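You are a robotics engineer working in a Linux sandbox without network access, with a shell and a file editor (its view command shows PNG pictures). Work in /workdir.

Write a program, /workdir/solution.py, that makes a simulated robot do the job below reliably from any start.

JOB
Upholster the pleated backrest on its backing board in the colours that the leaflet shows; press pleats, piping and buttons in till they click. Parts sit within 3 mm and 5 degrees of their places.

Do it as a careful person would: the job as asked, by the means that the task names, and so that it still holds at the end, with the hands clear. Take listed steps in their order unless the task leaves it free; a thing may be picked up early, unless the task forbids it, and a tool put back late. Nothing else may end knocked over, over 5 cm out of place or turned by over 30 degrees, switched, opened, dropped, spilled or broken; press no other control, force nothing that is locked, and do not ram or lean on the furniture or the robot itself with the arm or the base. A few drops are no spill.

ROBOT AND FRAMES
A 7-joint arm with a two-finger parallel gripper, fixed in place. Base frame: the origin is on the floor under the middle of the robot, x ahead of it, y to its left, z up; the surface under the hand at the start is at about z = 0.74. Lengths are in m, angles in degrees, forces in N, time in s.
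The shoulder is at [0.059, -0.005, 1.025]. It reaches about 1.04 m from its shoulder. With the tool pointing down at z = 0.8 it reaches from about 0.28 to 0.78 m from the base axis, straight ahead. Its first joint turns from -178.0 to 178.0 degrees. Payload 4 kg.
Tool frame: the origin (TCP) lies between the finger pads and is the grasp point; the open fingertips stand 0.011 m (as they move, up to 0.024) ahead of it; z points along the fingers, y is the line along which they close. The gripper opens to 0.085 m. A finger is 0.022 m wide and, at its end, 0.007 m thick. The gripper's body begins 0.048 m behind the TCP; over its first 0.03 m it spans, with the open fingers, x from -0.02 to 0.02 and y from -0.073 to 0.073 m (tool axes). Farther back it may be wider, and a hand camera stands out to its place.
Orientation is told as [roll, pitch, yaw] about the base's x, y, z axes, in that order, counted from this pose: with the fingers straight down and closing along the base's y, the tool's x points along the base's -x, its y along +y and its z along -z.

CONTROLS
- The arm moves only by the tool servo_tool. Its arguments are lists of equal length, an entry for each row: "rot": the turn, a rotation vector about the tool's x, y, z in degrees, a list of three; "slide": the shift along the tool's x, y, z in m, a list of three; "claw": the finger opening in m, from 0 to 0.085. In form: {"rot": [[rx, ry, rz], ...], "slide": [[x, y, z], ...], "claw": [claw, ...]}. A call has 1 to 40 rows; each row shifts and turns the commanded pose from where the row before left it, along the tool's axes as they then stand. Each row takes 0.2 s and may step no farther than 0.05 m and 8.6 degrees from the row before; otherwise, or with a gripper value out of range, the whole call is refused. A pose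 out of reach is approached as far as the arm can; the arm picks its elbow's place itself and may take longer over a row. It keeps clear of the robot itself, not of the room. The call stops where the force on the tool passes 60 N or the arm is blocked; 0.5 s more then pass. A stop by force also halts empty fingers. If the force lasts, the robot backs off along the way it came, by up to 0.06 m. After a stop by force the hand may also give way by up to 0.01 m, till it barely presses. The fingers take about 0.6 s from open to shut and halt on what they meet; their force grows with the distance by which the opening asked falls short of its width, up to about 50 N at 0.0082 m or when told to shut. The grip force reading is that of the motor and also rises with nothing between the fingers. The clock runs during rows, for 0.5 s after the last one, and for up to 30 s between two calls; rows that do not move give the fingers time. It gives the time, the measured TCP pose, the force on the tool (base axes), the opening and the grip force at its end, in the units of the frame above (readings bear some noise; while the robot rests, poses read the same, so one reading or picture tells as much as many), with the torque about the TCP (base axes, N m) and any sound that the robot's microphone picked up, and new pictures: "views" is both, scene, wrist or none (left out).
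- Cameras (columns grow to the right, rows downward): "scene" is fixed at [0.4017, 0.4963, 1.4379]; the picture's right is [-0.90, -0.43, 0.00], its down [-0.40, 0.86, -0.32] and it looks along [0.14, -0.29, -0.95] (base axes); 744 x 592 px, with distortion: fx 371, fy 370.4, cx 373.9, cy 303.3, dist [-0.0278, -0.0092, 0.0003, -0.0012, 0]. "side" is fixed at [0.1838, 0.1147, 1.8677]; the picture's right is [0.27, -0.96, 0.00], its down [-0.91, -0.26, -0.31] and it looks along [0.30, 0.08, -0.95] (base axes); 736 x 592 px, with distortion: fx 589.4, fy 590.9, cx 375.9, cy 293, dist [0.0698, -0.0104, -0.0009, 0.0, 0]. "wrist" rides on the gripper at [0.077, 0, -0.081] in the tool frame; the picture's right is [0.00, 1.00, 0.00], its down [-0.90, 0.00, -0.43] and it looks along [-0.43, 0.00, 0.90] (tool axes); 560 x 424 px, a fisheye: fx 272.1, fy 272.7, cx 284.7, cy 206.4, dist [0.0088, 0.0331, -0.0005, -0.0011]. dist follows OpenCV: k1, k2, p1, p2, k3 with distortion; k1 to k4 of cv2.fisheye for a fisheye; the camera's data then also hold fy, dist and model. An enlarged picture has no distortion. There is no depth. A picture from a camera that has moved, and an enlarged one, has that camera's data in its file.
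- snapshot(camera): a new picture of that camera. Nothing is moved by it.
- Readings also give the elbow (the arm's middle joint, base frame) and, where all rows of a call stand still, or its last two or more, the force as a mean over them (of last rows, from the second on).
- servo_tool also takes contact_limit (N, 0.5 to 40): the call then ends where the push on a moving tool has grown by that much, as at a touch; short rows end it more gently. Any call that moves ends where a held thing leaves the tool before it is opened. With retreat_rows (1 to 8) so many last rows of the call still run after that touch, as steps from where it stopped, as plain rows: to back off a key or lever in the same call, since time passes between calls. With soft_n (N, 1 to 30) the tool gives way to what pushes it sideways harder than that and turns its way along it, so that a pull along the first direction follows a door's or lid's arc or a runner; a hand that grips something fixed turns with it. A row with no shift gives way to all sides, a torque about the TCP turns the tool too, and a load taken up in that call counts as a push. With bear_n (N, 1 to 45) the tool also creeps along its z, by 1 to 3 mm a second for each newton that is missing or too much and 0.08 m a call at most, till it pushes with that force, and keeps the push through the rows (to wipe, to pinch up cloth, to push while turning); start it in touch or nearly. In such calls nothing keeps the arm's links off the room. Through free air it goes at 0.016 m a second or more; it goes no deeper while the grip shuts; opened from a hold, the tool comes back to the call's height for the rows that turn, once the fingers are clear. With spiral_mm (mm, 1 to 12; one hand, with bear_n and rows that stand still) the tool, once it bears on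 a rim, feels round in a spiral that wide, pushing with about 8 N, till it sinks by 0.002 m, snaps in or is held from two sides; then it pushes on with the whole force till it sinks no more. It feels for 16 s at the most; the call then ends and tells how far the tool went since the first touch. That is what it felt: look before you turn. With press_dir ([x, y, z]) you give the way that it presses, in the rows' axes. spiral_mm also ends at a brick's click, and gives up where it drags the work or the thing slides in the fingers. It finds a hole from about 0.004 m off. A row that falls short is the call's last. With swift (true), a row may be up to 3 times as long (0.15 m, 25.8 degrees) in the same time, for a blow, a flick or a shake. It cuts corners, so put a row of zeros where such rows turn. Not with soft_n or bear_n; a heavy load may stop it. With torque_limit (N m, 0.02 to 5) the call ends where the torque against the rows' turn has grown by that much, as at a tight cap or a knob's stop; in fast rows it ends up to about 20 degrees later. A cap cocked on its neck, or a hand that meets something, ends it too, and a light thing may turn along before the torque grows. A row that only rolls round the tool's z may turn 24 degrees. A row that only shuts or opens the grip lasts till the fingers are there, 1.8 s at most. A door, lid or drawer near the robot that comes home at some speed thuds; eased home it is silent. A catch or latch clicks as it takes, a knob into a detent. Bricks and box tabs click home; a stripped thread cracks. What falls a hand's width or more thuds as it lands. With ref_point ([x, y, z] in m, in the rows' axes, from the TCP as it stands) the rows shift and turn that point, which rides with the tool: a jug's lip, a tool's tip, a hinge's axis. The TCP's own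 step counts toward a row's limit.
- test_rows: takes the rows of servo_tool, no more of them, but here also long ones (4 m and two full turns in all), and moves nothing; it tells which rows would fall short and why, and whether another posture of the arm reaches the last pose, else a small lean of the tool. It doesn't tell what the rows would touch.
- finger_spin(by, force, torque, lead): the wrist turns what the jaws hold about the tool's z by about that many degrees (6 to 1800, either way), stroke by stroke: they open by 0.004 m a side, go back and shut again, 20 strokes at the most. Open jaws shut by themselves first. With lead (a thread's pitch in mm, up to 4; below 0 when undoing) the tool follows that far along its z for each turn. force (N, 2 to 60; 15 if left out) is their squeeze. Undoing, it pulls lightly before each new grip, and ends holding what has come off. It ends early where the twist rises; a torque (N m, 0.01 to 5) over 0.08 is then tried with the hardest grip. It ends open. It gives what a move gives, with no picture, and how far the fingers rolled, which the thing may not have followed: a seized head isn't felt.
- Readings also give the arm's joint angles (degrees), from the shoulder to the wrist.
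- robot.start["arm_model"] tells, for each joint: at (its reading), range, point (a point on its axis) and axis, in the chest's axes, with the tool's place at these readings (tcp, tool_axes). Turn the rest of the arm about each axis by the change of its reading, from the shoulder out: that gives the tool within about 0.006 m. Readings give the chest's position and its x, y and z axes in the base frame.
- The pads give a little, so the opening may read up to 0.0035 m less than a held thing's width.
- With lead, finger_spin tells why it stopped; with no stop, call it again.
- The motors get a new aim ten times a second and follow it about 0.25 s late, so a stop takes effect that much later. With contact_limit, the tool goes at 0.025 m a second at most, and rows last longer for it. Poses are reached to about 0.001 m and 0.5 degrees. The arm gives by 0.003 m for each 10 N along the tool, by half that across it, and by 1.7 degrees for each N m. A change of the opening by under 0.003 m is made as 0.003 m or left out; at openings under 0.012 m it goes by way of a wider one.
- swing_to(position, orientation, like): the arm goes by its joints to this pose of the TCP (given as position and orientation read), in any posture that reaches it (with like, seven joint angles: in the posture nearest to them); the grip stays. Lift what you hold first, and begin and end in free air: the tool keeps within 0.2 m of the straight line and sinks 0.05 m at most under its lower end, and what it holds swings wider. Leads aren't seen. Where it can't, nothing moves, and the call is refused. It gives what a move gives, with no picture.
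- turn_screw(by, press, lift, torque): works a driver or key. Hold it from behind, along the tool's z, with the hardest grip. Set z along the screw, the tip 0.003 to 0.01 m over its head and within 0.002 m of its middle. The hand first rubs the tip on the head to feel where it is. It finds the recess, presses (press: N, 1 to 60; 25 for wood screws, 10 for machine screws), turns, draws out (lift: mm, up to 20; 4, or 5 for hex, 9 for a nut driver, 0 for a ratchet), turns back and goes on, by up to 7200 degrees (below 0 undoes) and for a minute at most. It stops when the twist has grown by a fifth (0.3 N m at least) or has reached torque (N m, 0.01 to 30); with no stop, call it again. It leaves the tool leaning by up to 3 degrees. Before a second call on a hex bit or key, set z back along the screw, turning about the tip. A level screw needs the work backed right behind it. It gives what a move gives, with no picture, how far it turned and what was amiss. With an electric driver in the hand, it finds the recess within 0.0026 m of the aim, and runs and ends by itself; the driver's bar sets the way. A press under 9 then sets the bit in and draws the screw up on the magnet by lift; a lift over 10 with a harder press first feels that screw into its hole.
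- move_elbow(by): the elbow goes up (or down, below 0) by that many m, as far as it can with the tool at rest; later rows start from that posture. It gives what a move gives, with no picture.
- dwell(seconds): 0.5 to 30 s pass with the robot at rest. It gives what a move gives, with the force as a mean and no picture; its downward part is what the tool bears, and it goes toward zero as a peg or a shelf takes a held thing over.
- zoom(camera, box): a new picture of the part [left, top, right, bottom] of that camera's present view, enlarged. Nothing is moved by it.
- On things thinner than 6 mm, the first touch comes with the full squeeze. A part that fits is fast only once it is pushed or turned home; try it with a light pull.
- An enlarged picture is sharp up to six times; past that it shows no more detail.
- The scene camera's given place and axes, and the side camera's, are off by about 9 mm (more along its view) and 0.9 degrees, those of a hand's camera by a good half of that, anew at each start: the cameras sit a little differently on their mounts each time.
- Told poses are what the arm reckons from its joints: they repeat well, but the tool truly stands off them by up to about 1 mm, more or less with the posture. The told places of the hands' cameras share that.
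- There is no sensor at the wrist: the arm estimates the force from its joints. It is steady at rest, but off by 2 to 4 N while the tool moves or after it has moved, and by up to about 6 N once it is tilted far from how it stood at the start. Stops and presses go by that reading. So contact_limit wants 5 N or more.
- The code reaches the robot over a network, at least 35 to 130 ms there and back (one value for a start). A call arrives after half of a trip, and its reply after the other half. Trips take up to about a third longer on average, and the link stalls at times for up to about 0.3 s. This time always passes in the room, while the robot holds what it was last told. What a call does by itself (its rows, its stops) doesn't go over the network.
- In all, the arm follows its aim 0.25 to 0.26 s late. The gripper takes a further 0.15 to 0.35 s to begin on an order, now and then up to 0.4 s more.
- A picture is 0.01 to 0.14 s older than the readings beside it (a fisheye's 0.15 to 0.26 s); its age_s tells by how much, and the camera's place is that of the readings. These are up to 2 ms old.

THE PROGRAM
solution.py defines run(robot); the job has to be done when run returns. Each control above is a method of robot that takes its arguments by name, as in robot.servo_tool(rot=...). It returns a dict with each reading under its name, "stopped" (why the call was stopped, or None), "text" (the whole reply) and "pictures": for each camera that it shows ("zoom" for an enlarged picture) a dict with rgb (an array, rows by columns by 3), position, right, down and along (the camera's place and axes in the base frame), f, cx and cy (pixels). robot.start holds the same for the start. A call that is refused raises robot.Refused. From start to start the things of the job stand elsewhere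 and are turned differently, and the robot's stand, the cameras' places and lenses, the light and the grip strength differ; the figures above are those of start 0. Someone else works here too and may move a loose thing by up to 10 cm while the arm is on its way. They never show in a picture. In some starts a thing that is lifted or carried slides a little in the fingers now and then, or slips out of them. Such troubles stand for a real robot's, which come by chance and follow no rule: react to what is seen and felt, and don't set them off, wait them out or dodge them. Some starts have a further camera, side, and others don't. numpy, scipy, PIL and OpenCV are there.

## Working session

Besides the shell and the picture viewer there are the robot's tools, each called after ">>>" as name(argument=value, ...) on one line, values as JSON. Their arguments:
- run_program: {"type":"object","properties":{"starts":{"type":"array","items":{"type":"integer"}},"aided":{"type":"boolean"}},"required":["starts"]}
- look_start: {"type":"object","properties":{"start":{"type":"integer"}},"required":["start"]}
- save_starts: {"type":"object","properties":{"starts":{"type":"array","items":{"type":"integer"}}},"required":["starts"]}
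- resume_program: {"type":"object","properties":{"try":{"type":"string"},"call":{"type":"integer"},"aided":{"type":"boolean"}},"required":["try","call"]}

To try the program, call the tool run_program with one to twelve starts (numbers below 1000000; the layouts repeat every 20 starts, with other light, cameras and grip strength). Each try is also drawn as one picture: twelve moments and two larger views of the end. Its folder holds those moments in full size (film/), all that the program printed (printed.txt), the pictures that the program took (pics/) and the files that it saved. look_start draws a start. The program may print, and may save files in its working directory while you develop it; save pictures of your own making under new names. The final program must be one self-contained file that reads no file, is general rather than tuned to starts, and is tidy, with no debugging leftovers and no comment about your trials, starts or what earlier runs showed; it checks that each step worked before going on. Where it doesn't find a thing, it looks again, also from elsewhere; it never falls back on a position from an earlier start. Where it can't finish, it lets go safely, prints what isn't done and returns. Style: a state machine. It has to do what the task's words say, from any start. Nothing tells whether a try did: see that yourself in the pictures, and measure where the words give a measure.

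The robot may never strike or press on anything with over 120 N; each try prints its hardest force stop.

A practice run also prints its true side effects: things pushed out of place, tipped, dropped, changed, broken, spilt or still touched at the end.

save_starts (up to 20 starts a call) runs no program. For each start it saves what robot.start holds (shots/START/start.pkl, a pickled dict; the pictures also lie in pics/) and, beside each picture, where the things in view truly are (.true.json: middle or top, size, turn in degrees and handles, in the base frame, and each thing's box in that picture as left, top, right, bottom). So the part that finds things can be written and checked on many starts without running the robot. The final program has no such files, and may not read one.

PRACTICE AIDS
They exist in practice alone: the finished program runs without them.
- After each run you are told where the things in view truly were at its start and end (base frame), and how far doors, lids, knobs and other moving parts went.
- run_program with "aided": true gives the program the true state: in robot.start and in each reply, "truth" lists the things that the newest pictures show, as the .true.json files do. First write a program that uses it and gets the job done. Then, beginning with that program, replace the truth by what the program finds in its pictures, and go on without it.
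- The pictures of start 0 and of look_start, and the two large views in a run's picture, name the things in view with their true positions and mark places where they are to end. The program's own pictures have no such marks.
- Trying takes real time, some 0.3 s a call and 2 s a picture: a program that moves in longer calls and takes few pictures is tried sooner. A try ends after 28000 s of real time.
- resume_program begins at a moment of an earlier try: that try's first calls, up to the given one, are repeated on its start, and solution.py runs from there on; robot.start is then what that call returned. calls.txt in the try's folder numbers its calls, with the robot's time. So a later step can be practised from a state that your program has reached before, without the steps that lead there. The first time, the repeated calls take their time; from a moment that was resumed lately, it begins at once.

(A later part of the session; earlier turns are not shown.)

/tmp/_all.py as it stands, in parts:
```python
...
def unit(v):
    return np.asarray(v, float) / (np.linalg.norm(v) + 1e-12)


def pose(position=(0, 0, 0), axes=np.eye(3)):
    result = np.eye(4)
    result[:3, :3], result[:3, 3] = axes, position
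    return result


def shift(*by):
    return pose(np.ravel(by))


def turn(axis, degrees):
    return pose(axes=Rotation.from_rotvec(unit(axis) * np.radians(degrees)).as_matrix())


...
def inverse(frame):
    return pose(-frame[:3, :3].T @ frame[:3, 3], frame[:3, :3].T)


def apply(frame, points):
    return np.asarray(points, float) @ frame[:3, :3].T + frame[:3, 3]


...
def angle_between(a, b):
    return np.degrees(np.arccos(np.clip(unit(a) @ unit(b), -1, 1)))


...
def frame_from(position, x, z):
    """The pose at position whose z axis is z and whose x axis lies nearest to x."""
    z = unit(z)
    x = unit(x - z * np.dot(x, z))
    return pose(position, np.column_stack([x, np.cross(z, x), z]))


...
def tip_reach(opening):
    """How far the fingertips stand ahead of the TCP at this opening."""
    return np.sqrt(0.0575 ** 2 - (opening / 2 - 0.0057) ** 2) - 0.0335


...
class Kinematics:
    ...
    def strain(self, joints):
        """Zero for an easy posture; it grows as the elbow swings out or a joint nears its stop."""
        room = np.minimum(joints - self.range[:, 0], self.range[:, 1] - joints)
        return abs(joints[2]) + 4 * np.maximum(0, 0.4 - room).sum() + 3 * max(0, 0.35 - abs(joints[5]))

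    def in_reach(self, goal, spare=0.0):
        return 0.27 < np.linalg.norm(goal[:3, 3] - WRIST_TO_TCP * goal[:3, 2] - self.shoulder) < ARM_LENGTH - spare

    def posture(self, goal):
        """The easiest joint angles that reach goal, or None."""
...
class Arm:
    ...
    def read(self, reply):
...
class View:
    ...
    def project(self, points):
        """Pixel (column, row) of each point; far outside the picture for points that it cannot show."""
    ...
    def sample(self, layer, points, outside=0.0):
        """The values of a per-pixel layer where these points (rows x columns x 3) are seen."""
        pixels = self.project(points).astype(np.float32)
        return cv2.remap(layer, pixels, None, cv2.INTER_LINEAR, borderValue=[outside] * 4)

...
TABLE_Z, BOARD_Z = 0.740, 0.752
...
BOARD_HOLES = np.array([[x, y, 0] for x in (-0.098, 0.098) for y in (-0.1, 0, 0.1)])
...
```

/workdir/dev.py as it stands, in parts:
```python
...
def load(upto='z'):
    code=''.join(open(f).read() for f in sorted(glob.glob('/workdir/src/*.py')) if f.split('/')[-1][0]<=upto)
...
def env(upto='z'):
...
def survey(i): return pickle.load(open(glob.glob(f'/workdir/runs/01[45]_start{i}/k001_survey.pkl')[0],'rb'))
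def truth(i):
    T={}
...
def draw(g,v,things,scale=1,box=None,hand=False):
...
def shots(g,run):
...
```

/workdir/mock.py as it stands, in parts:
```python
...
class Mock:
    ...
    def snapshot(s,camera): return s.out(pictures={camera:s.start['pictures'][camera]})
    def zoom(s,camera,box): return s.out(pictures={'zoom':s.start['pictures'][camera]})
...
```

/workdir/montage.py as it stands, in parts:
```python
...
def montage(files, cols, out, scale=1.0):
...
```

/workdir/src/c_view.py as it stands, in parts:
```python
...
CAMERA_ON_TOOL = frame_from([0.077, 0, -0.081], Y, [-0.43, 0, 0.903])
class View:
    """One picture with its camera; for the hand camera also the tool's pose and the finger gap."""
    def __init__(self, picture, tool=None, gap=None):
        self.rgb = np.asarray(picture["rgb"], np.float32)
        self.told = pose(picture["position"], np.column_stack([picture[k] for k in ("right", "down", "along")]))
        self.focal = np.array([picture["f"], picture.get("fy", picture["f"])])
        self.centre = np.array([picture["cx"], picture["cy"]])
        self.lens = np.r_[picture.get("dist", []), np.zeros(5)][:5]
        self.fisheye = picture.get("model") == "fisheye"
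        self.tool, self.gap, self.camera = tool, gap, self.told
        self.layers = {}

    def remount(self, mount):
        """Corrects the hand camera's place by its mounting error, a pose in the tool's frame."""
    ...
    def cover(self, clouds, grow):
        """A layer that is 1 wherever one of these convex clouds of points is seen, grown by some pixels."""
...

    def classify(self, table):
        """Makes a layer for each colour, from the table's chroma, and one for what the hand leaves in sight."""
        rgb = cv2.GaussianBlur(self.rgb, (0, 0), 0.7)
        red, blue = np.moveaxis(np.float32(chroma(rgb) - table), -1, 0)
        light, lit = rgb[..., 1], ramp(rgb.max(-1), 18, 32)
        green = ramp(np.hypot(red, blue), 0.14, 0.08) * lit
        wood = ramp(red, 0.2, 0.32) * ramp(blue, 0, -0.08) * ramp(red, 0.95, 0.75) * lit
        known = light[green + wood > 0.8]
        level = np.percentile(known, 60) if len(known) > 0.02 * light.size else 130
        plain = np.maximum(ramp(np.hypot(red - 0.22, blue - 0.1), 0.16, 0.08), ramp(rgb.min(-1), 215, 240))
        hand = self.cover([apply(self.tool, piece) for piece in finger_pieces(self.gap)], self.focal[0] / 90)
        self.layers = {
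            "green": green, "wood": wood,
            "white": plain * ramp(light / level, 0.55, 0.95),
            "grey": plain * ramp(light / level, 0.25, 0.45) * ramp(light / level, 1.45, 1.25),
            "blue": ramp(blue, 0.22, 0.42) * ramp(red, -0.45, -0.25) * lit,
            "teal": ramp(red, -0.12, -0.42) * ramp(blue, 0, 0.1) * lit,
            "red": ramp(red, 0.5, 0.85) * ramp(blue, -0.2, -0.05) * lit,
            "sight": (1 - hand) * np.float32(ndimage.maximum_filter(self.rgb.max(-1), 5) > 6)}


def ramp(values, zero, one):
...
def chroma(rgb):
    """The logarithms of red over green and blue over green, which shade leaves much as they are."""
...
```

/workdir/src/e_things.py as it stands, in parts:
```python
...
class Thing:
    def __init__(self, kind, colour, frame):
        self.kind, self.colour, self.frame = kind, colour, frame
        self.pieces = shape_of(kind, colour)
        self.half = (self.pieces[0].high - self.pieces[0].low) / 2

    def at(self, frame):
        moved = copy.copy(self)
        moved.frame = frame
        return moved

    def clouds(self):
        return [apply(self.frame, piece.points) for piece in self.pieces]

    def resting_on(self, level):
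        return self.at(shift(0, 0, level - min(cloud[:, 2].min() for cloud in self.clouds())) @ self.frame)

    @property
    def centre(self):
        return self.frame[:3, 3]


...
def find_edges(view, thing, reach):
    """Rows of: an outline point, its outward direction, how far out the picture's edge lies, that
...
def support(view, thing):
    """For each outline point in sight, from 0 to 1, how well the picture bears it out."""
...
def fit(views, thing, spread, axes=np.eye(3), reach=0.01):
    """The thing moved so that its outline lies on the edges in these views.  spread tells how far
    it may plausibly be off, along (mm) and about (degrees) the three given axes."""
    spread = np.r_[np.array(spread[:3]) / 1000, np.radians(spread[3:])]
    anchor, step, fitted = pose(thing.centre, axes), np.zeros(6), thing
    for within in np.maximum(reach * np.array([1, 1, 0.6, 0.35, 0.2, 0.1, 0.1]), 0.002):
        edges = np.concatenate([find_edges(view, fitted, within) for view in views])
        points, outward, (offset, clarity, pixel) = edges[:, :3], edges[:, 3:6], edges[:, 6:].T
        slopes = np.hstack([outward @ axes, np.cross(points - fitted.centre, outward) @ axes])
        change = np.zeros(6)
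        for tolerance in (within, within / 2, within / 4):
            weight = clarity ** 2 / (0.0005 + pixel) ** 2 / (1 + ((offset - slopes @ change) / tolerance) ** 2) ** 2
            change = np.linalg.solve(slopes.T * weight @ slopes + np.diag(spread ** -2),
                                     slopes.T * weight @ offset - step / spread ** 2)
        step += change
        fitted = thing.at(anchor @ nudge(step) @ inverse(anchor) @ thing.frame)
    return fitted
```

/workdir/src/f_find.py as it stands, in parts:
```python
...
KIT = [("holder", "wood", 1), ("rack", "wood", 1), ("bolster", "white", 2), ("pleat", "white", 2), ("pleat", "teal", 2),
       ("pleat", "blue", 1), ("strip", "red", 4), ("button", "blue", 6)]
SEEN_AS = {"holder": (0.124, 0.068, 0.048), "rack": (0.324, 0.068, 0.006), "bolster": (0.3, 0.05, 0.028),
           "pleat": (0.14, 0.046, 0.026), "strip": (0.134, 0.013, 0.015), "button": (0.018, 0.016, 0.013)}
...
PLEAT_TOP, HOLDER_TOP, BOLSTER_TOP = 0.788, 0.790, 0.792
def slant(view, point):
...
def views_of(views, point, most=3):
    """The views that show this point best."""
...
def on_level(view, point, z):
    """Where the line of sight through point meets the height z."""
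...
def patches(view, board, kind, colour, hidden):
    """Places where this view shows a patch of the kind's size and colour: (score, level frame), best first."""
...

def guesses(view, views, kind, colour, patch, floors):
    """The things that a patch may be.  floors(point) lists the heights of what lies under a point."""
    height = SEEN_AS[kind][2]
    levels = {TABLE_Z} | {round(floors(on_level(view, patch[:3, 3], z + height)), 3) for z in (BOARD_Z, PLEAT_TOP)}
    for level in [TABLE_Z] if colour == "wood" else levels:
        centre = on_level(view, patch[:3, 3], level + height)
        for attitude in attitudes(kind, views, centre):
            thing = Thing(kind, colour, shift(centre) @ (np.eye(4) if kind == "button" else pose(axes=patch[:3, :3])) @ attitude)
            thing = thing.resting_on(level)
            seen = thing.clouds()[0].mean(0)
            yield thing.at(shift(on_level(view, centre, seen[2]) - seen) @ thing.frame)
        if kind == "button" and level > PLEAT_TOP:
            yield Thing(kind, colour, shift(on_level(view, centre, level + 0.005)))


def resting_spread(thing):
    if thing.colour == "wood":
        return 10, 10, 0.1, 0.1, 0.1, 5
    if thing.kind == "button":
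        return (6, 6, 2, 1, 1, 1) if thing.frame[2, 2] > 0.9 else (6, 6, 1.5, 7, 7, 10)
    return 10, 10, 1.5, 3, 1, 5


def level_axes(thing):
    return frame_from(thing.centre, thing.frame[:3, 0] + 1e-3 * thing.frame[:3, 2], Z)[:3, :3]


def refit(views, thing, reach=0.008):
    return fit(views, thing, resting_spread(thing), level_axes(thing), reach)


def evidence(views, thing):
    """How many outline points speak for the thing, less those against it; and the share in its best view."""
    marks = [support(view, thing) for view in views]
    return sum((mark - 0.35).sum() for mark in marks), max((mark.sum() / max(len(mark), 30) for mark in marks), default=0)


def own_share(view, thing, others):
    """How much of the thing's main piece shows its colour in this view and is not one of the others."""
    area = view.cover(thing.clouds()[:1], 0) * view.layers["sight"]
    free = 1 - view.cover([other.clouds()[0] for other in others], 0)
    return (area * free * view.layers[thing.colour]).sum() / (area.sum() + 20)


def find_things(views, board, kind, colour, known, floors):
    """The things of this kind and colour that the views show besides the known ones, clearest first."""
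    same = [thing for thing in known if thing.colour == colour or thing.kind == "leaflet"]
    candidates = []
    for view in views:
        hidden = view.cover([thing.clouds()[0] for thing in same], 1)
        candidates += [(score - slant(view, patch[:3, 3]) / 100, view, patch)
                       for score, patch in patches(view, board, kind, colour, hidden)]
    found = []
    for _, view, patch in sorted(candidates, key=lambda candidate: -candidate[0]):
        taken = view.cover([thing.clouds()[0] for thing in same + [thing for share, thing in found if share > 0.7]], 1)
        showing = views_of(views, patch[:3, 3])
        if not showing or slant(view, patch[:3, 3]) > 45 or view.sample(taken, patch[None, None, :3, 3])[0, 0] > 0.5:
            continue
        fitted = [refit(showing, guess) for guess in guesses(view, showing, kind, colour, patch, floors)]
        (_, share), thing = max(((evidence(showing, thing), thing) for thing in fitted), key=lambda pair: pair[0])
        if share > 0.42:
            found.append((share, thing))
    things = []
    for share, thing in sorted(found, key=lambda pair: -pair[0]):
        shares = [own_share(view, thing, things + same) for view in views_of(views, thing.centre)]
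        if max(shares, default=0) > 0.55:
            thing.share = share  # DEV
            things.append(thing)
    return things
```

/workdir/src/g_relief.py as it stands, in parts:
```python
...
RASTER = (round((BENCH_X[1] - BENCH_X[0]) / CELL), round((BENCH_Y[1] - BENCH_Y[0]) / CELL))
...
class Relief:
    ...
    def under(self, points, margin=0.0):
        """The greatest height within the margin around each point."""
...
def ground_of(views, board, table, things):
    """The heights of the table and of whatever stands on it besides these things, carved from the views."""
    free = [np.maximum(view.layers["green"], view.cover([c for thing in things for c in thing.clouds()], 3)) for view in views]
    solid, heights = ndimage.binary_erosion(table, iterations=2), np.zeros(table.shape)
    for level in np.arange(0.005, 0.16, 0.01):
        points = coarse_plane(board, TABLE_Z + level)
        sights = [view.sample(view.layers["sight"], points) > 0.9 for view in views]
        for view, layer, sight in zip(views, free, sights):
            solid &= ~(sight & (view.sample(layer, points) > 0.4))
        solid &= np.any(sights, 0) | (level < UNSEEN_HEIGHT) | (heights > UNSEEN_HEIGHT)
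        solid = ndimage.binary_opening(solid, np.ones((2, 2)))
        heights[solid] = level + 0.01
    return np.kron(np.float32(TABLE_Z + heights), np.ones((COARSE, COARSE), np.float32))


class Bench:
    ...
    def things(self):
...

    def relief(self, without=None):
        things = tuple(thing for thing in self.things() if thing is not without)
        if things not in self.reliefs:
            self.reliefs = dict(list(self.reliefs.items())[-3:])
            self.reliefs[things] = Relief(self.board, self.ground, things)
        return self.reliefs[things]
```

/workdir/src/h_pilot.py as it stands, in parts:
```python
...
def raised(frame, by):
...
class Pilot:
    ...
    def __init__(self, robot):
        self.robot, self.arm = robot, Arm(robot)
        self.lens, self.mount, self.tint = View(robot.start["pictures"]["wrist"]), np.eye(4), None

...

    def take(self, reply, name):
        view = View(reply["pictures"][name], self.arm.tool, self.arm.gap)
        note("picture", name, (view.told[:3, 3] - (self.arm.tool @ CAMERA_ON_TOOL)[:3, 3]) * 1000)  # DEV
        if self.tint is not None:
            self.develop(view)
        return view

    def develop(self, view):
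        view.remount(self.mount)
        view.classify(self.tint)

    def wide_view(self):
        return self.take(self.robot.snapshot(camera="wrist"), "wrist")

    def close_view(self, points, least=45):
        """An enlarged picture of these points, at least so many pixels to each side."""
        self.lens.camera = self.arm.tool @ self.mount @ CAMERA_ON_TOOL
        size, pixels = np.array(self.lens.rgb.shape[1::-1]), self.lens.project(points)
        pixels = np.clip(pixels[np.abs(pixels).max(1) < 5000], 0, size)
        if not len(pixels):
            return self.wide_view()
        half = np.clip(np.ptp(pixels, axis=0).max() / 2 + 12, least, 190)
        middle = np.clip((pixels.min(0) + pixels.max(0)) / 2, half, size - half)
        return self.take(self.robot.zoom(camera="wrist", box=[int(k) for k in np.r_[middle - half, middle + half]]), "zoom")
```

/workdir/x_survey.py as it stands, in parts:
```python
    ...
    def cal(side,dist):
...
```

```bash
cd /workdir && cp v/cal0.pkl v/cal.pkl && python3 - <<'E'
p='/workdir/src/c_view.py'; s=open(p).read()
s=s.replace('''        self.told = pose(picture["position"], np.column_stack([picture[k] for k in ("right", "down", "along")]))
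''','''        self.told = pose(picture["position"] if tool is None else (tool @ CAMERA_ON_TOOL)[:3, 3],
                         np.column_stack([picture[k] for k in ("right", "down", "along")]))
''')
s=s.replace('''    def classify(self, table):
        """Makes a layer for each colour, from the table's chroma, and one for what the hand leaves in sight."""''','''    def classify(self, tint, table=None):
        """Makes a layer for each colour, from the table's tint, and one for what the hand leaves in sight.
        Off the table, given as points on it, only what is brighter than the floor counts as white."""''')
s=s.replace("chroma(rgb) - table), -1, 0)","chroma(rgb) - tint), -1, 0)")
s=s.replace('''        hand = self.cover(''','''        white = ramp(light / level, 0.55, 0.95)
        if table is not None:
            off = self.cover([table], 0) + green == 0
            floor = np.percentile(light[off], 85) if off.sum() > 500 else level
            white = np.where(off, ramp(light / floor, 1.03, 1.18), white)
        hand = self.cover(''')
s=s.replace('''"white": plain * ramp(light / level, 0.55, 0.95),''','''"white": np.float32(plain * white),''')
open(p,'w').write(s)

p='/workdir/src/h_pilot.py'; s=open(p).read()
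a=s.index('    def take(self'); b=s.index('    def wide_view')
s=s[:a]+'''    def develop(self, view):
        """Sets a view's camera right and sorts its colours, once the camera and the table are known."""
        if self.tint is not None:
            view.remount(self.mount)
            view.classify(self.tint, self.table)
        return view

'''+s[b:]
s=s.replace('''return self.take(self.robot.snapshot(camera="wrist"), "wrist")''','''return self.develop(View(self.robot.snapshot(camera="wrist")["pictures"]["wrist"], self.arm.tool, self.arm.gap))''')
s=s.replace('''        return self.take(self.robot.zoom(camera="wrist", box=[int(k) for k in np.r_[middle - half, middle + half]]), "zoom")''','''        reply = self.robot.zoom(camera="wrist", box=[int(k) for k in np.r_[middle - half, middle + half]])
        return self.develop(View(reply["pictures"]["zoom"], self.arm.tool, self.arm.gap))''')
s=s.replace('''self.lens, self.mount, self.tint = View(robot.start["pictures"]["wrist"]), np.eye(4), None''','''self.lens, self.mount = View(robot.start["pictures"]["wrist"]), np.eye(4)
        self.tint = self.table = None''')
open(p,'w').write(s)

p='/workdir/src/f_find.py'; s=open(p).read()
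s=s.replace('''def find_things(views, board, kind, colour, known, floors):
    """The things of this kind and colour that the views show besides the known ones, clearest first."""
    same = [thing for thing in known if''','''def find_things(views, bench, kind, colour):
    """The things of this kind and colour that the views show besides the known ones, clearest first."""
    same = [thing for thing in bench.things() if''')
s=s.replace("patches(view, board, kind, colour, hidden)]","patches(view, bench.frame, kind, colour, hidden)]")
s=s.replace("guesses(view, showing, kind, colour, patch, floors)]","guesses(view, showing, kind, colour, patch, bench)]")
s=s.replace('''def guesses(view, views, kind, colour, patch, floors):
    """The things that a patch may be.  floors(point) lists the heights of what lies under a point."""
    height = SEEN_AS[kind][2]
    levels = {TABLE_Z} | {round(floors(on_level(view, patch[:3, 3], z + height)), 3) for z in (BOARD_Z, PLEAT_TOP)}''','''def guesses(view, views, kind, colour, patch, bench):
    """The things that a patch may be, resting on the table or on what is known to lie there."""
    height = SEEN_AS[kind][2]
    spots = np.array([on_level(view, patch[:3, 3], z + height) for z in (BOARD_Z, PLEAT_TOP)])
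    levels = {TABLE_Z, *bench.relief().under(spots, 0.006).astype(float).round(3)}''')
s=s.replace('''            thing.share = share  # DEV
''','''            thing.share = share
''')
open(p,'w').write(s)

p='/workdir/src/g_relief.py'; s=open(p).read()
s=s.replace('''    def relief(self, without=None):''','''    def take_stock(self, views):
        """Finds the stands and the loose parts in these views, and carves the ground from what is left."""
        self.stands, self.loose, self.reliefs = [], [], {}
        self.ground = np.full(RASTER, TABLE_Z, np.float32)
        for kind, colour, count in KIT:
            count -= sum((part.kind, part.colour) == (kind, colour) for part in self.placed)
            if count:
                (self.stands if colour == "wood" else self.loose).extend(find_things(views, self, kind, colour)[:count])
        self.ground, self.reliefs = ground_of(views, self.frame, self.table, self.things()), {}

    def relief(self, without=None):''')
open(p,'w').write(s)
E
cat >> dev.py <<'E'
def stock(g,i=None,run=None):
    """calibrated views + bench from an old survey (i) or a run"""
    if run:
        S,d=shots(g,run)
        for t,v in S: v.told=g['pose']((v.tool@g['CAMERA_ON_TOOL'])[:3,3],v.told[:3,:3])
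        m,b=g['calibrate']([v for t,v in S if t!='leaflet'],d['board'])
    else:
        m,b=pickle.load(open('/workdir/v/cal.pkl','rb'))[i]; S=[('survey' if t=='board' else t,g['View'](p,T,.085)) for t,p,T in survey(i)['shots']]
    V=[v for t,v in S if t=='survey']; tint=g['table_chroma'](V); bench=g['Bench'](b)
    for t,v in S: v.remount(m); v.classify(tint)
    bench.table=g['table_top'](V,b); pts=g['coarse_plane'](b,.74)[bench.table]
    for t,v in S: v.classify(tint,pts)
    return S,V,bench
def relief_pic(g,bench,marks=()):
    import cv2
    h=bench.relief().grown[0]; im=cv2.applyColorMap(np.uint8(np.clip((h-.74)/.08,0,1)**.6*255),cv2.COLORMAP_TURBO)
    if bench.table is not None: im[np.kron(~bench.table,np.ones((5,5),bool))&(h<.741)]=90
    for pts,c in marks:
        q=((g['apply'](g['inverse'](bench.frame),pts)[:,:2]-g['ORIGIN'])*1000).astype(int)
        for a,b in q: cv2.circle(im,(int(b),int(a)),1,c,-1)
    return np.ascontiguousarray(im[::-1,::-1])
E
cat > t10.py <<'E'
import dev,pickle,sys,time
globals().update(dev.env('h'))
np.set_printoptions(precision=1,suppress=True,linewidth=170)
from montage import montage
for a in sys.argv[1:]:
    i=int(a.split('start')[-1])%20; S,V,bench=dev.stock(globals(),i,a if '_' in a else None); T=dev.truth(i); t0=time.time()
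    bench.take_stock(V); known=bench.things()
    out=' '.join(f'{t.kind[:2]}{t.share:.2f}' for t in bench.stands+bench.loose if t.share<.7)+f' n={len(bench.stands+bench.loose)}'
    err=[]
    for t in T:
        c=[k for k in known if k.kind in t['name'].replace('piping','')]
        cen=lambda k: apply(k.frame,[0,0,-.022]) if k.kind=='button' else k.centre
        k=min(c,key=lambda k:np.linalg.norm(cen(k)-t['centre'])); e=(cen(k)-t['centre'])*1000; dt=angle_between(k.frame[:3,2],Z)-t['tilt']
        if np.linalg.norm(e)>3 or abs(dt)>6: err.append(f"{k.kind}{e}tilt{t['tilt']}{dt:+.0f}")
    print(a,f'{time.time()-t0:.0f}s',out,*err)
    pickle.dump(dict(frame=bench.frame,table=bench.table,ground=bench.ground[::5,::5].copy(),things=[(k.kind,k.colour,k.frame,k.share) for k in bench.stands+bench.loose]),open(f'v/bench_{a}.pkl','wb'))
    if len(sys.argv)==2: montage([dev.draw(globals(),v,known[2:],1.2,(40,0,520,330),True) for v in V],3,'v/w.png'); cv2.imwrite('v/r.png',dev.relief_pic(globals(),bench))
E
export OMP_NUM_THREADS=1; python3 t10.py 018_start13 & python3 t10.py 018_start14; wait; python3 t10.py 018_start14
```

```text
018_start14 12s  n=19 button[-0.6 -0.7  3.6]tilt69+9 strip[0.3 0.8 3.3]tilt0+0
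018_start13 13s ra0.64 n=19 strip[-1.6  0.6  3.9]tilt0+0 strip[-0.3  0.9 -5.2]tilt0+1
018_start14 12s  n=19 button[-0.6 -0.7  3.6]tilt69+9 strip[0.3 0.8 3.3]tilt0+0
```

View /workdir/v/r.png

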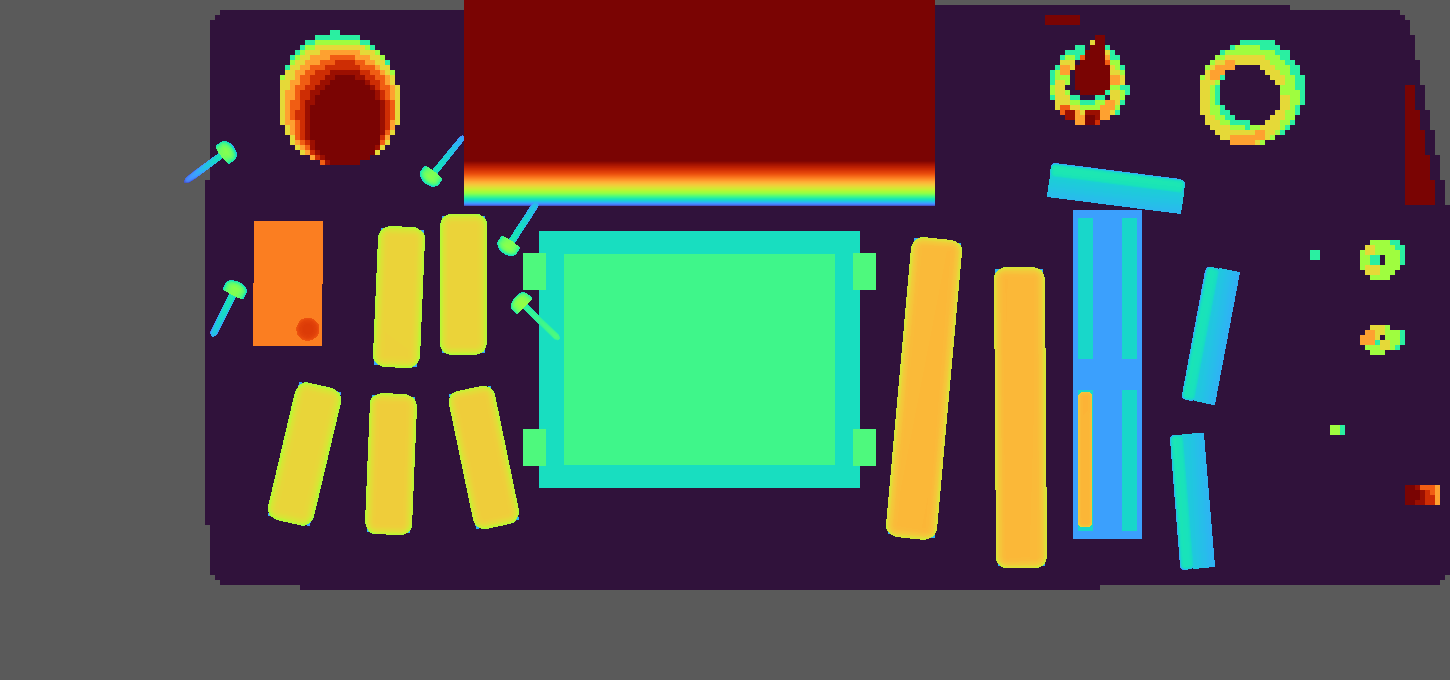

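```bash
cd /workdir && cat > t14.py <<'E'
import dev,pickle,sys,time
globals().update(dev.env('h')); from montage import montage
np.set_printoptions(precision=1,suppress=True,linewidth=170)
S,V,bench=dev.stock(globals(),13,'018_start13')
B=pickle.load(open('v/bench_018_start13.pkl','rb')); ims=[]
for k,c,f,s in B['things']:
    if k=='strip' and f[2,2]>.9:
        t=Thing(k,c,f); vs=views_of(V,t.centre); print([round(slant(v,t.centre)) for v in vs],f[:3,3]*1000)
        for z in (.756,.759,.7625,.766,.769):
            u=fit(vs,t.at(shift(0,0,z-f[2,3])@f),(5,5,.01,1,.1,3),level_axes(t),.004); print(z,np.array(evidence(vs,u)),[np.round(np.sqrt(np.mean(find_edges(v,u,.003)[:,6]**2))*1000,1) for v in vs])
        u=fit(vs,t.at(shift(0,0,.7625-f[2,3])@f),(5,5,.01,1,.1,3),level_axes(t),.004)
        for v in vs:
            p=v.project(u.centre); ims.append(dev.draw(globals(),v,[u],3,(max(0,p[0]-40),max(0,p[1]-65),p[0]+40,p[1]+65)))
montage(ims,6,'v/w.png')
E
python3 t14.py
```

```text
[7, 26, 30] [  80.6 -717.2  757.4]
0.756 [66.5  1. ] [np.float64(0.5), np.float64(1.6), np.float64(2.5)]
0.759 [91.4  1. ] [np.float64(0.5), np.float64(1.5), np.float64(1.6)]
0.7625 [89.8  1. ] [np.float64(0.5), np.float64(1.6), np.float64(1.4)]
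0.766 [58.6  1. ] [np.float64(0.8), np.float64(1.7), np.float64(2.9)]
0.769 [27.1  0.9] [np.float64(1.3), np.float64(1.7), np.float64(3.7)]
[12, 25, 29] [ 112.7 -686.1  756.8]
0.756 [69.8  0.9] [np.float64(1.3), np.float64(2.8), np.float64(1.2)]
0.759 [93.2  1. ] [np.float64(1.3), np.float64(1.8), np.float64(1.2)]
0.7625 [89.6  0.9] [np.float64(1.2), np.float64(1.8), np.float64(1.2)]
0.766 [73.6  0.9] [np.float64(1.3), np.float64(2.8), np.float64(1.4)]
0.769 [40.8  0.9] [np.float64(1.4), np.float64(3.6), np.float64(1.4)]
[18, 25, 35] [  -9.6 -565.4  765.9]
0.756 [44.9  0.9] [np.float64(1.4), np.float64(3.4), np.float64(2.1)]
0.759 [86.   0.9] [np.float64(1.3), np.float64(1.8), np.float64(1.7)]
0.7625 [100.6   0.9] [np.float64(1.4), np.float64(1.1), np.float64(1.5)]
0.766 [68.5  0.8] [np.float64(1.6), np.float64(2.5), np.float64(1.6)]
0.769 [32.5  0.8] [np.float64(1.8), np.float64(3.3), np.float64(1.4)]
```

View /workdir/v/w.png

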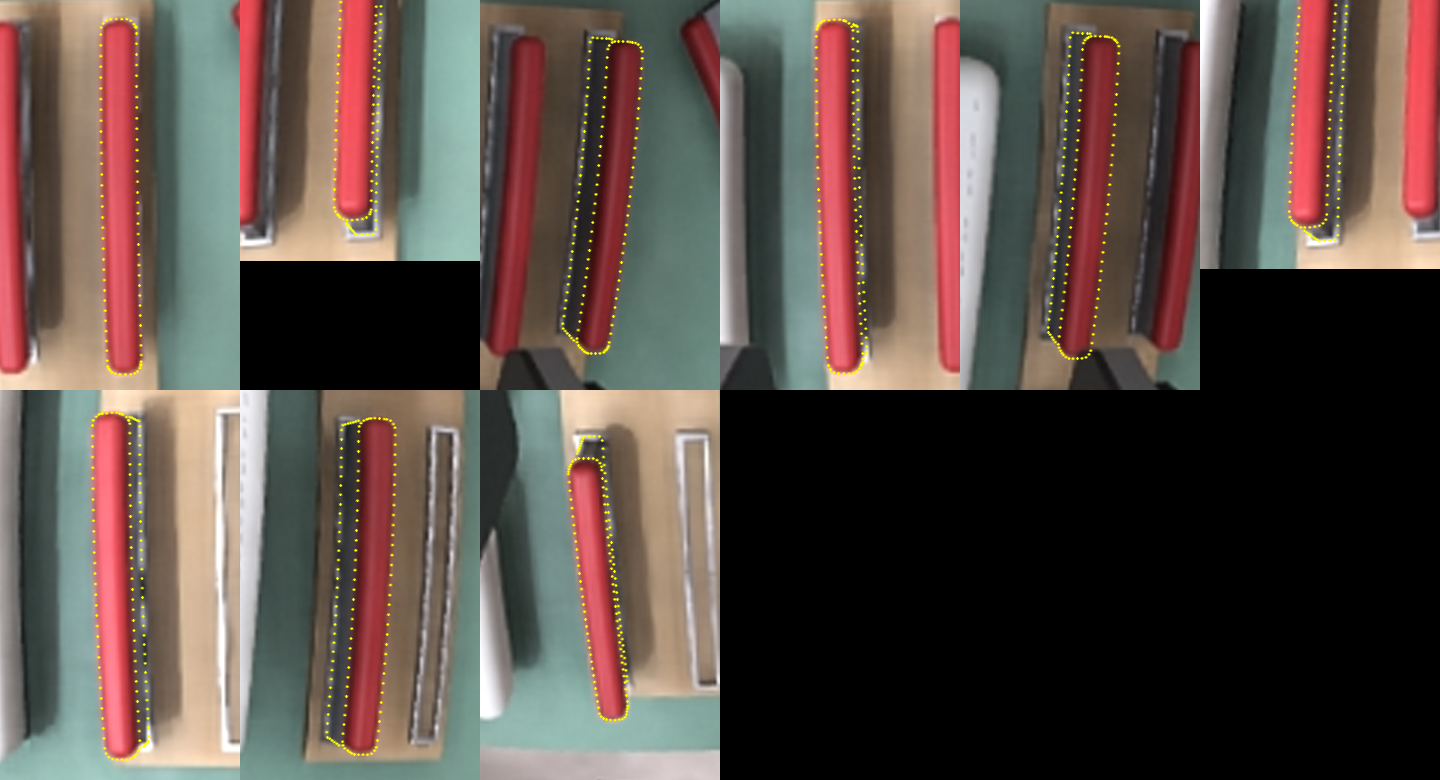

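```bash
cd /workdir && cat > t14.py <<'E'
import dev,pickle,sys,time
globals().update(dev.env('h')); from montage import montage
np.set_printoptions(precision=1,suppress=True,linewidth=170)
S,V,bench=dev.stock(globals(),13,'018_start13')
B=pickle.load(open('v/bench_018_start13.pkl','rb')); ims=[]
for k,c,f,s in B['things']:
    if k=='strip' and f[2,2]>.9:
        t=Thing(k,c,f); vs=views_of(V,t.centre); print(f[:3,3]*1000,f[:3,2]*57)
        for sp in (1.5,4):
            u=t
            for n in range(3): u=fit(vs,u,(10,10,sp,3,1,5),level_axes(u),.008); print('   ',sp,u.centre*1000,u.frame[:3,2]*57,np.array(evidence(vs,u)))
E
python3 t14.py
```

```text
[  80.6 -717.2  757.4] [ 1.5  1.3 57. ]
    1.5 [  80.6 -717.2  757.8] [ 1.9  1.6 56.9] [81.6  1. ]
    1.5 [  80.6 -717.3  758.2] [ 2.   1.7 56.9] [85.5  1. ]
    1.5 [  80.7 -717.4  758.6] [ 2.   1.5 56.9] [90.4  1. ]
    4 [  80.9 -717.8  761.3] [ 1.4  1.3 57. ] [95.1  1. ]
    4 [  80.9 -717.9  761.7] [ 1.5  1.4 57. ] [93.7  1. ]
    4 [  80.9 -717.9  761.8] [ 1.5  1.5 57. ] [92.9  1. ]
[ 112.7 -686.1  756.8] [ 1.   0.9 57. ]
    1.5 [ 112.6 -686.1  756.8] [ 1.3  1.3 57. ] [70.5  0.9]
    1.5 [ 112.6 -686.1  756.6] [ 1.6  1.6 57. ] [70.6  0.9]
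    1.5 [ 112.6 -686.1  756.4] [ 1.9  1.8 56.9] [69.9  0.9]
    4 [ 111.5 -687.4  761.9] [ 2.3  2.3 56.9] [87.8  0.9]
    4 [ 111.5 -687.5  762.4] [ 2.9  3.  56.8] [87.1  0.9]
    4 [ 111.5 -687.5  762.5] [ 3.2  3.2 56.8] [87.2  0.9]
[  -9.6 -565.4  765.9] [-0.1 -0.2 57. ]
    1.5 [  -9.3 -564.8  763.9] [-0.4 -0.5 57. ] [87.9  0.9]
    1.5 [  -9.1 -564.6  763. ] [-1.8 -1.7 56.9] [92.3  1. ]
    1.5 [  -8.9 -564.5  762.7] [-2.7 -2.6 56.9] [92.9  1. ]
    4 [  -9.1 -564.9  762.7] [-0.9 -0.8 57. ] [97.6  1. ]
    4 [  -8.9 -564.7  762.4] [-2.1 -2.  56.9] [93.7  1. ]
    4 [  -8.8 -564.6  762.5] [-2.8 -2.6 56.9] [93.2  1. ]
```

```bash
cd /workdir && python3 - <<'E'
p='/workdir/src/e_things.py'; s=open(p).read()
s=s.replace("((offset - slopes @ change) / tolerance) ** 2) ** 2","((offset - slopes @ change) / (tolerance + pixel / 2)) ** 2) ** 2")
open(p,'w').write(s)
p='/workdir/src/f_find.py'; s=open(p).read()
a=s.index("def resting_spread"); b=s.index("def own_share")
s=s[:a]+'''def level_axes(thing):
    return frame_from(thing.centre, thing.frame[:3, 0] + 1e-3 * thing.frame[:3, 2], Z)[:3, :3]


def slide_fit(views, thing, reach=0.008):
    """The thing fitted to the views at much the same height and lean."""
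    lying = thing.kind == "button" and thing.frame[2, 2] < 0.9
    return fit(views, thing, (10, 10, 0.3, 0.5, 0.5, 10 if lying else 5), level_axes(thing), reach)


def evidence(views, thing):
    """How many outline points speak for the thing, less those against it; and the share in its best view."""
    marks = [support(view, thing) for view in views]
    return sum((mark - 0.35).sum() for mark in marks), max((mark.sum() / max(len(mark), 30) for mark in marks), default=0)


def best_fit(views, guesses):
    """The guess that fits best, allowed to lean or to lie higher where the views clearly say so."""
    thing = max((slide_fit(views, guess) for guess in guesses), key=lambda thing: evidence(views, thing))
    if len(views) > 1 and thing.colour != "wood":
        spread = (6, 6, 5, 15, 15, 15) if thing.kind == "button" else (10, 10, 5, 12, 4, 5)
        leaning = fit(views, thing, spread, level_axes(thing), 0.006)
        if evidence(views, leaning)[0] > 1.1 * evidence(views, thing)[0] + 3:
            return leaning
    return thing


'''+s[b:]
s=s.replace('''        fitted = [refit(showing, guess) for guess in guesses(view, showing, kind, colour, patch, bench)]
        (_, share), thing = max(((evidence(showing, thing), thing) for thing in fitted), key=lambda pair: pair[0])
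''','''        thing = best_fit(showing, guesses(view, showing, kind, colour, patch, bench))
        share = evidence(showing, thing)[1]
''')
s=s.replace('''    spots = np.array([on_level(view, patch[:3, 3], z + height) for z in (BOARD_Z, PLEAT_TOP)])
    levels = {TABLE_Z, *bench.relief().under(spots, 0.006).astype(float).round(3)}''','''    levels = {TABLE_Z} | {level for thing in bench.things() if thing.kind != "leaflet" for level in levels_on(thing)
                          if thing.spans(on_level(view, patch[:3, 3], level + height), 0.004)}''')
s=s.replace('''def guesses(view,''','''def levels_on(thing):
    return {round(cloud[:, 2].max(), 3) for cloud in thing.clouds()[:2 if thing.colour == "wood" else 1]}


def guesses(view,''')
open(p,'w').write(s)
p='/workdir/src/e_things.py'; s=open(p).read()
s=s.replace('''    @property
    def centre''','''    def spans(self, point, margin):
        """Whether the point lies over or under the main piece, or within the margin of that."""
        rim = cv2.convexHull(np.float32(self.clouds()[0][:, :2]))
        return cv2.pointPolygonTest(rim, (float(point[0]), float(point[1])), True) > -margin

    @property
    def centre''')
open(p,'w').write(s)
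p='/workdir/src/g_relief.py'; s=open(p).read()
s=s.replace("view.sample(layer, points) > 0.4))","view.sample(layer, points) > 0.8))")
open(p,'w').write(s)
E
export OMP_NUM_THREADS=1; python3 t10.py 018_start13 $(seq 0 9) > /tmp/a.txt & python3 t10.py 018_start14 $(seq 10 19) >/tmp/b.txt; wait; cat /tmp/a.txt /tmp/b.txt
```

```text
018_start13 23s ra0.64 n=19
0 11s ra0.65 n=19
1 9s  n=18 button[83.  16.9  1. ]tilt81+0
2 10s  n=16 button[48.3 71.5  1. ]tilt81-0 button[-163.1 -258.8    7.8]tilt81+13 button[-173.1 -176.8    6.8]tilt80+14 strip[ 0.9 -1.7 -5.5]tilt0+0
3 12s  n=19 strip[-0.6 -0.4 -3.3]tilt92-8
4 10s bu0.54 n=19
5 11s  n=19
6 10s ra0.68 n=19
7 11s  n=19
8 10s  n=19 strip[-0.1 -0.6 -5.5]tilt0+0 strip[ 3.7  0.5 -3.3]tilt96-12 strip[-0.8 -1.2 -2.3]tilt92-8
9 10s  n=18 button[199.6  20.3   0.1]tilt80+1
018_start14 22s  n=19
10 11s  n=19 button[10.7 33.2  6.1]tilt67+14 strip[ 3.5 -1.  -5.5]tilt0+0
11 9s  n=18 button[64.9 84.2  0.1]tilt80+1 strip[ 1.7 -1.  -5.5]tilt0+0
12 10s bu0.46 n=19 button[-36.4  15.4   6.6]tilt81+17 strip[ 1.4 -0.4 -3. ]tilt82-7
13 12s ra0.68 bu0.61 n=18 button[ 86.1 -74.8   1.1]tilt81+0
14 12s  n=19
15 10s  n=18 pleat[ 85.2 141.5   0. ]tilt0+0 button[1.4 2.4 1.1]tilt81+0 strip[-1.8 -1.6 -2.3]tilt72+12
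16 10s  n=18 button[ -7.4 -53.2  26. ]tilt81-81 strip[ 1.1 -0.7 -5.4]tilt0+0
17 11s  n=19
18 10s bu0.52 n=18 button[-143.5   72.     1. ]tilt81-0
19 10s  n=18 button[-23.8  26.4   1. ]tilt81-0
```

```bash
cd /workdir && python3 - <<'E'
p='/workdir/src/f_find.py'; s=open(p).read()
s=s.replace('''    for level in [TABLE_Z] if colour == "wood" else levels:
        centre = on_level(view, patch[:3, 3], level + height)
''','''    for level in [TABLE_Z] if colour == "wood" else levels:
        centre = on_level(view, patch[:3, 3], level + height)
        if level == TABLE_Z and any(stand.kind == "rack" and stand.spans(centre, -0.003) for stand in bench.stands):
            continue
''')
s=s.replace('''key=lambda thing: evidence(views, thing))
    if len''','''
                key=lambda thing: evidence(views, thing)[0] - 500 * thing.centre[2])
    if len''').replace("for guess in guesses), \n","for guess in guesses),\n")
open(p,'w').write(s)
E
cat > src/i_plan.py <<'E'
# ---------------------------------------------------------------------------------------------
# Planning how to take a part and where the hand has to bring it
# ---------------------------------------------------------------------------------------------

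PLEAT_PITCH = 0.062
SLACKS = [(0.007, 0.005, 0.0), (0.004, 0.003, 0.3), (0.0025, 0.002, 1.0), (0.0015, 0.001, 2.5)]
RELEASE_SLACK = {"pleat": 0.0035, "bolster": 0.002, "strip": 0.004, "button": 0.007}
MOST_DROP = {"pleat": 0.008, "bolster": 0.014, "strip": 0.016, "button": 0.012}
STRIP_LEAN, SHANK_OUT = 33, 0.018


def places(board, colours):
    """Every part in its place, in the leaflet's order; colours are the pleats', along the board's y."""
    def part(kind, colour, x, y, z, yaw=0):
        return Thing(kind, colour, board @ shift(x, y, z) @ turn(Z, yaw))

    return ([part("pleat", colours[k + 2], 0, k * PLEAT_PITCH, 0.018) for k in (0, 1, -1, 2, -2)]
            + [part("strip", "red", 0, k * PLEAT_PITCH, 0.0165) for k in (1.5, 0.5, -0.5, -1.5)]
            + [part("bolster", "white", x, 0, 0.02, 90) for x in (0.098, -0.098)]
            + [part("button", "blue", x, y, 0.0443) for x, y, _ in BOARD_HOLES[::-1]])


class Grasp:
    """A tool pose that pinches a thing.  give: how far it may rise; final: whether it serves for placing."""

    def __init__(self, tool, width, give, cost, final):
        self.tool, self.width, self.give, self.cost, self.final = tool, width, give, cost, final
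        self.opening = width


def pinch(thing, contacts, toward, pitch, roll, depth):
    """The tool pose, and the width, for pinching two contact points given in the thing's frame.  The camera
    is on the side of toward, the fingers point that way by pitch, and their tips pass the contacts by depth."""
    first, second = apply(thing.frame, contacts)
    across = unit((second - first) * [1, 1, 0])
    forward = np.cross(Z, across)
    axes = frame_from(np.zeros(3), forward * np.sign(forward @ toward), -Z) @ turn(X, roll) @ turn(Y, pitch)
    width, deeper = np.abs((second - first) @ axes[:3, 1:3])
    return shift((first + second) / 2) @ axes @ shift(0, 0, deeper / 2 + depth - tip_reach(width)), width


def long_pinches(thing):
    """Grasps across a pleat, bolster or strip, however it lies."""
    along, upright = thing.frame[:3, 0], thing.frame[2, 2] > 0.75
    sideways, length = abs(thing.frame[2, 2]) < 0.75, thing.half[0]
    height = thing.pieces[0].high[2]
    if sideways:
        contacts, depth, give = np.array([[0, 0, -height], [0, 0, height]]), 0.004, 0.0035
    else:
        depth, give = {"pleat": (0.01, 0.008), "bolster": (0.0025, 0.0015), "strip": (0.003, 0.002)}[thing.kind]
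        level = height - (0.004 if thing.kind == "strip" else 0.011) if upright else 0
        contacts = np.array([[0, -thing.half[1], level], [0, thing.half[1], level]])
    offsets = {"pleat": (0, 0.02, 0.04, 0.055), "bolster": (0, 0.031, 0.062, 0.093), "strip": (0, 0.025, 0.045, 0.064)}
    for offset, end, side, pitch, roll in itertools.product(
            offsets[thing.kind], (-1, 1), (-1, 1), range(-45, 46, 15), range(-24, 25, 8)):
        tool, width = pinch(thing, contacts + end * offset * X, side * along, pitch, roll, depth)
        askew = 90 - angle_between(tool[:3, 2], apply(thing.frame, contacts[1]) - apply(thing.frame, contacts[0]))
        by_end = thing.kind == "strip" and sideways
        final = abs(askew) < (12 if by_end else 5) and (offset > 0.06 if by_end else upright and offset < 0.9 * length)
        cost = (pitch / 30) ** 2 + (askew / 16) ** 2 + (0 if by_end and final else 10 * offset)
        if abs(askew) < 25 and (offset or end > 0):
            yield Grasp(tool, width, give, cost, final)


def button_pinches(thing):
    """Grasps of a button: across its head, over its head from top to underside, or across its shank."""
    shank = -thing.frame[:3, 2]
    if shank[2] < -0.8:
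        for yaw, pitch in itertools.product(range(0, 360, 15), (0, -20, -40)):
            spun = thing.at(thing.frame @ turn(Z, yaw))
            tool, width = pinch(spun, [-0.011 * Y, 0.011 * Y], spun.frame[:3, 0], pitch, 0, 0.003)
            yield Grasp(tool, width, 0.004 - 0.00015 * pitch, (pitch / 40) ** 2, True)
        return
    level = thing.at(frame_from(thing.centre, Z, -shank))
    for side, pitch in itertools.product((1, -1), (41, 52, 30, 15, 0, -15, -30, -45)):
        for roll in (0, -10, 10, -20, 20):
            tool, width = pinch(level, [-0.011 * Y, 0.011 * Y], side * shank, side * pitch, roll, 0.0075)
            final = side > 0 and pitch > 20
            yield Grasp(tool @ shift(0.004 * final, 0, 0), 0.022, 0.004,
                        ((pitch - 41 * final) / 30) ** 2 + (roll / 15) ** 2, final)
        for down in (0.018, 0.034):
            tool, width = pinch(level, [[0, -0.003, -down], [0, 0.003, -down]], side * shank, pitch, 0, 0.004)
            yield Grasp(tool, width, 0.002, 0.5 + 20 * down + (pitch / 30) ** 2, False)
        tool, width = pinch(level, [[0.0055, 0, -0.004], [0.0055, 0, 0.0073]], side * level.frame[:3, 1], pitch, 0, 0.001)
        yield Grasp(tool, width, 0.0015, 2 + (pitch / 30) ** 2, False)


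def grasps(bench, arm, thing, final):
    """The grasps for which there is room around the thing, the safest first."""
    options = [grasp for grasp in (button_pinches if thing.kind == "button" else long_pinches)(thing)
               if (grasp.final or not final) and arm.model.in_reach(grasp.tool, 0.004)]
    relief, found = bench.relief(without=thing), []
    for width, group in itertools.groupby(sorted(options, key=lambda g: g.width), lambda g: np.ceil(g.width / 0.0005) * 0.0005):
        group = list(group)
        tools = np.array([grasp.tool for grasp in group])
        shut = relief.rise(tools, width, 0.001)
        for slack, margin, penalty in SLACKS:
            for grasp, rise in zip(group, np.maximum(shut, relief.rise(tools, width + 2 * slack, margin)) + 0.001):
                if rise < grasp.give:
                    option = copy.copy(grasp)
                    option.tool, option.opening = raised(grasp.tool, max(rise, 0)), width + 2 * slack
                    option.cost += penalty + 0.6 * max(rise, 0) / grasp.give
                    found.append(option)
    return sorted(found, key=lambda grasp: grasp.cost)


def entry_frames(place, held):
    """The part's frames at which the hand may let it go into its place, each with a cost.
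    held is the part's frame in the tool's."""
    if place.kind == "button":
        return [(raised(place.frame, SHANK_OUT) @ turn(Z, yaw), 0) for yaw in range(0, 360, 20)]
    ways = [place.frame, place.frame @ turn(Z, 180)]
    if abs(held[1, 2]) < 0.7:
        return [(way, 0) for way in ways]
    end = np.sign(inverse(held)[0, 3])
    return [(way @ shift(end * out, -0.00035 * side, -0.0088) @ turn(X, -side * STRIP_LEAN) @ shift(0, 0, 0.0165), 20 * out)
            for way in ways for side in (-1, 1) for out in (0.03, 0.038, 0.046)]


def easiest(arm, options, worst=1.5):
    """Of (cost, tool, ...) options, the one that is best once the arm's strain is counted, or None."""
    best = None
    for option in sorted(options, key=lambda option: option[0]):
        if best is not None and option[0] >= best[0] - 0.3:
            break
        joints = arm.model.posture(option[1])
        if joints is not None and arm.model.strain(joints) < worst:
            cost = option[0] + arm.model.strain(joints)
            best = (cost, *option[1:]) if best is None or cost < best[0] else best
    return best


def entry(bench, arm, thing, place, held, width):
    """(cost, tool pose, part's frame) for letting the held thing go into its place, or None."""
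    options, relief = [], bench.relief(without=thing)
    for frame, cost in entry_frames(place, held):
        tool = frame @ inverse(held)
        leaning = angle_between(frame[:3, 2], Z) > 10
        rise = max(0, relief.rise(tool, width + 2 * RELEASE_SLACK[place.kind], 0.001))
        if tool[2, 2] < -0.25 and rise <= (0 if leaning else MOST_DROP[place.kind]) and arm.model.in_reach(raised(tool, 0.05), 0.004):
            outward = unit((tool[:3, 3] - arm.model.shoulder) * [1, 1, 0])
            options.append((cost + 60 * rise + 0.5 * max(0, -outward @ tool[:3, 2]), raised(tool, rise), raised(frame, rise)))
    return easiest(arm, options)


def plan_placing(bench, arm, thing, place):
    """(cost, grasp) for taking the thing straight to its place, or None."""
    best = None
    for grasp in grasps(bench, arm, thing, True)[:60]:
        if best is not None and grasp.cost + 0.5 > best[0]:
            break
        into = entry(bench, arm, thing, place, inverse(grasp.tool) @ thing.frame, grasp.width)
        onto = into and easiest(arm, [(grasp.cost + into[0], grasp.tool)])
        if onto and (best is None or onto[0] < best[0]):
            best = onto[0], grasp
    return best


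E
cat >> dev.py <<'E'
def load_bench(g,a):
    d=pickle.load(open(f'/workdir/v/bench_{a}.pkl','rb')); b=g['Bench'](d['frame']); b.table=d['table']; b.ground=np.kron(d['ground'],np.ones((5,5),np.float32))
    for k,c,f,s in d['things']:
        t=g['Thing'](k,c,f); t.share=s; (b.stands if c=='wood' else b.loose).append(t)
    return b
def arm_of(g,i):
    class R: start=pickle.load(open(f'/workdir/shots/{i%20}/start.pkl','rb'))
    return g['Arm'](R)
E
cat > t15.py <<'E'
import dev,pickle,sys,time
globals().update(dev.env('i'))
np.set_printoptions(precision=0,suppress=True,linewidth=170)
for a in sys.argv[1:]:
    i=int(a.split('start')[-1])%20; bench=dev.load_bench(globals(),a); arm=dev.arm_of(globals(),i); t0=time.time(); out=''
    for place in places(bench.frame,['white','teal','blue','teal','white']):
        C=[t for t in bench.loose if (t.kind,t.colour)==(place.kind,place.colour)]
        if not C: out+=' none'; continue
        P=[(p[0],p[1],t) for t in C for p in [plan_placing(bench,arm,t,place)] if p]
        if P: c,g,t=min(P,key=lambda p:p[0]); out+=f' {place.kind[:2]}{c:.1f}'
        else:
            t=C[0]; G=easiest(arm,[(g.cost,g.tool) for g in grasps(bench,arm,t,False)[:60]])
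            out+=f' [{place.kind[:2]} {apply(inverse(bench.frame),t.centre)[:2]*1000} {G and round(G[0],1)}]'
        bench.loose.remove(t); bench.placed.append(place)
    print(a,f'{time.time()-t0:.0f}s',out)
E
export OMP_NUM_THREADS=1; python3 t15.py 018_start13 018_start14
```

```text
018_start13 4s  pl0.4 pl0.3 pl0.5 pl0.0 pl0.8 st0.6 st0.6 st0.9 [st [  98. -522.] None] bo0.5 bo0.5 bu0.9 bu0.7 bu1.0 [bu [-26. 455.] 0.1] [bu [213. 274.] None] [bu [164. 447.] None]
018_start14 4s  pl0.0 pl0.3 pl0.4 pl0.1 pl0.1 st0.6 [st [  24. -511.] None] [st [-142. -492.] 0.4] [st [ 171. -417.] None] bo0.5 bo0.5 bu0.3 bu2.6 [bu [ 56. 178.] 2.4] [bu [208. 473.] 2.3] [bu [114. 191.] 2.0] [bu [ 70. 464.] None]
```

```bash
cd /workdir && cat > t16.py <<'E'
import dev,pickle,sys,time
globals().update(dev.env('i'))
np.set_printoptions(precision=0,suppress=True,linewidth=170)
a=sys.argv[1]; i=int(a.split('start')[-1])%20; bench=dev.load_bench(globals(),a); arm=dev.arm_of(globals(),i)
t=min(bench.loose,key=lambda t:np.linalg.norm(apply(inverse(bench.frame),t.centre)[:2]*1000-[float(sys.argv[2]),float(sys.argv[3])]))
O=list((button_pinches if t.kind=='button' else long_pinches)(t)); R=[g for g in O if arm.model.in_reach(g.tool,.004)]
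print(t.kind,t.centre*1000,t.frame[:3,2]*57,len(O),len(R),'final',sum(g.final for g in R))
G=grasps(bench,arm,t,False); print(len(G),sum(g.final for g in G))
rel=bench.relief(without=t)
print('rise',np.sort([rel.rise(g.tool,g.width+.004,.001)*1000 for g in R])[:10])
for g in G[:6]+[g for g in G if g.final][:4]:
    q=arm.model.posture(g.tool); print(round(g.cost,2),g.final,round(g.opening,3),g.tool[:3,2]*57,g.tool[:3,0]*57,None if q is None else (np.degrees(q),round(arm.model.strain(q),2)))
E
python3 t16.py 018_start13 98 -522; python3 t16.py 018_start13 213 274;  python3 t16.py 018_start14 24 -511
```

```text
strip [  35. -802.  746.] [12. 55.  6.] 616 54 final 0
0 0
rise [11. 11. 11. 11. 11. 11. 11. 11. 11. 11.]
button [ 680. -321.  751.] [ 55. -11.   9.] 128 65 final 0
0 0
rise [46. 47. 50. 57. 57. 64. 65. 68. 70. 72.]
strip [883. -79. 746.] [-32.  47.   6.] 616 144 final 18
0 0
rise [2. 2. 4. 4. 4. 4. 4. 4. 4. 4.]
```

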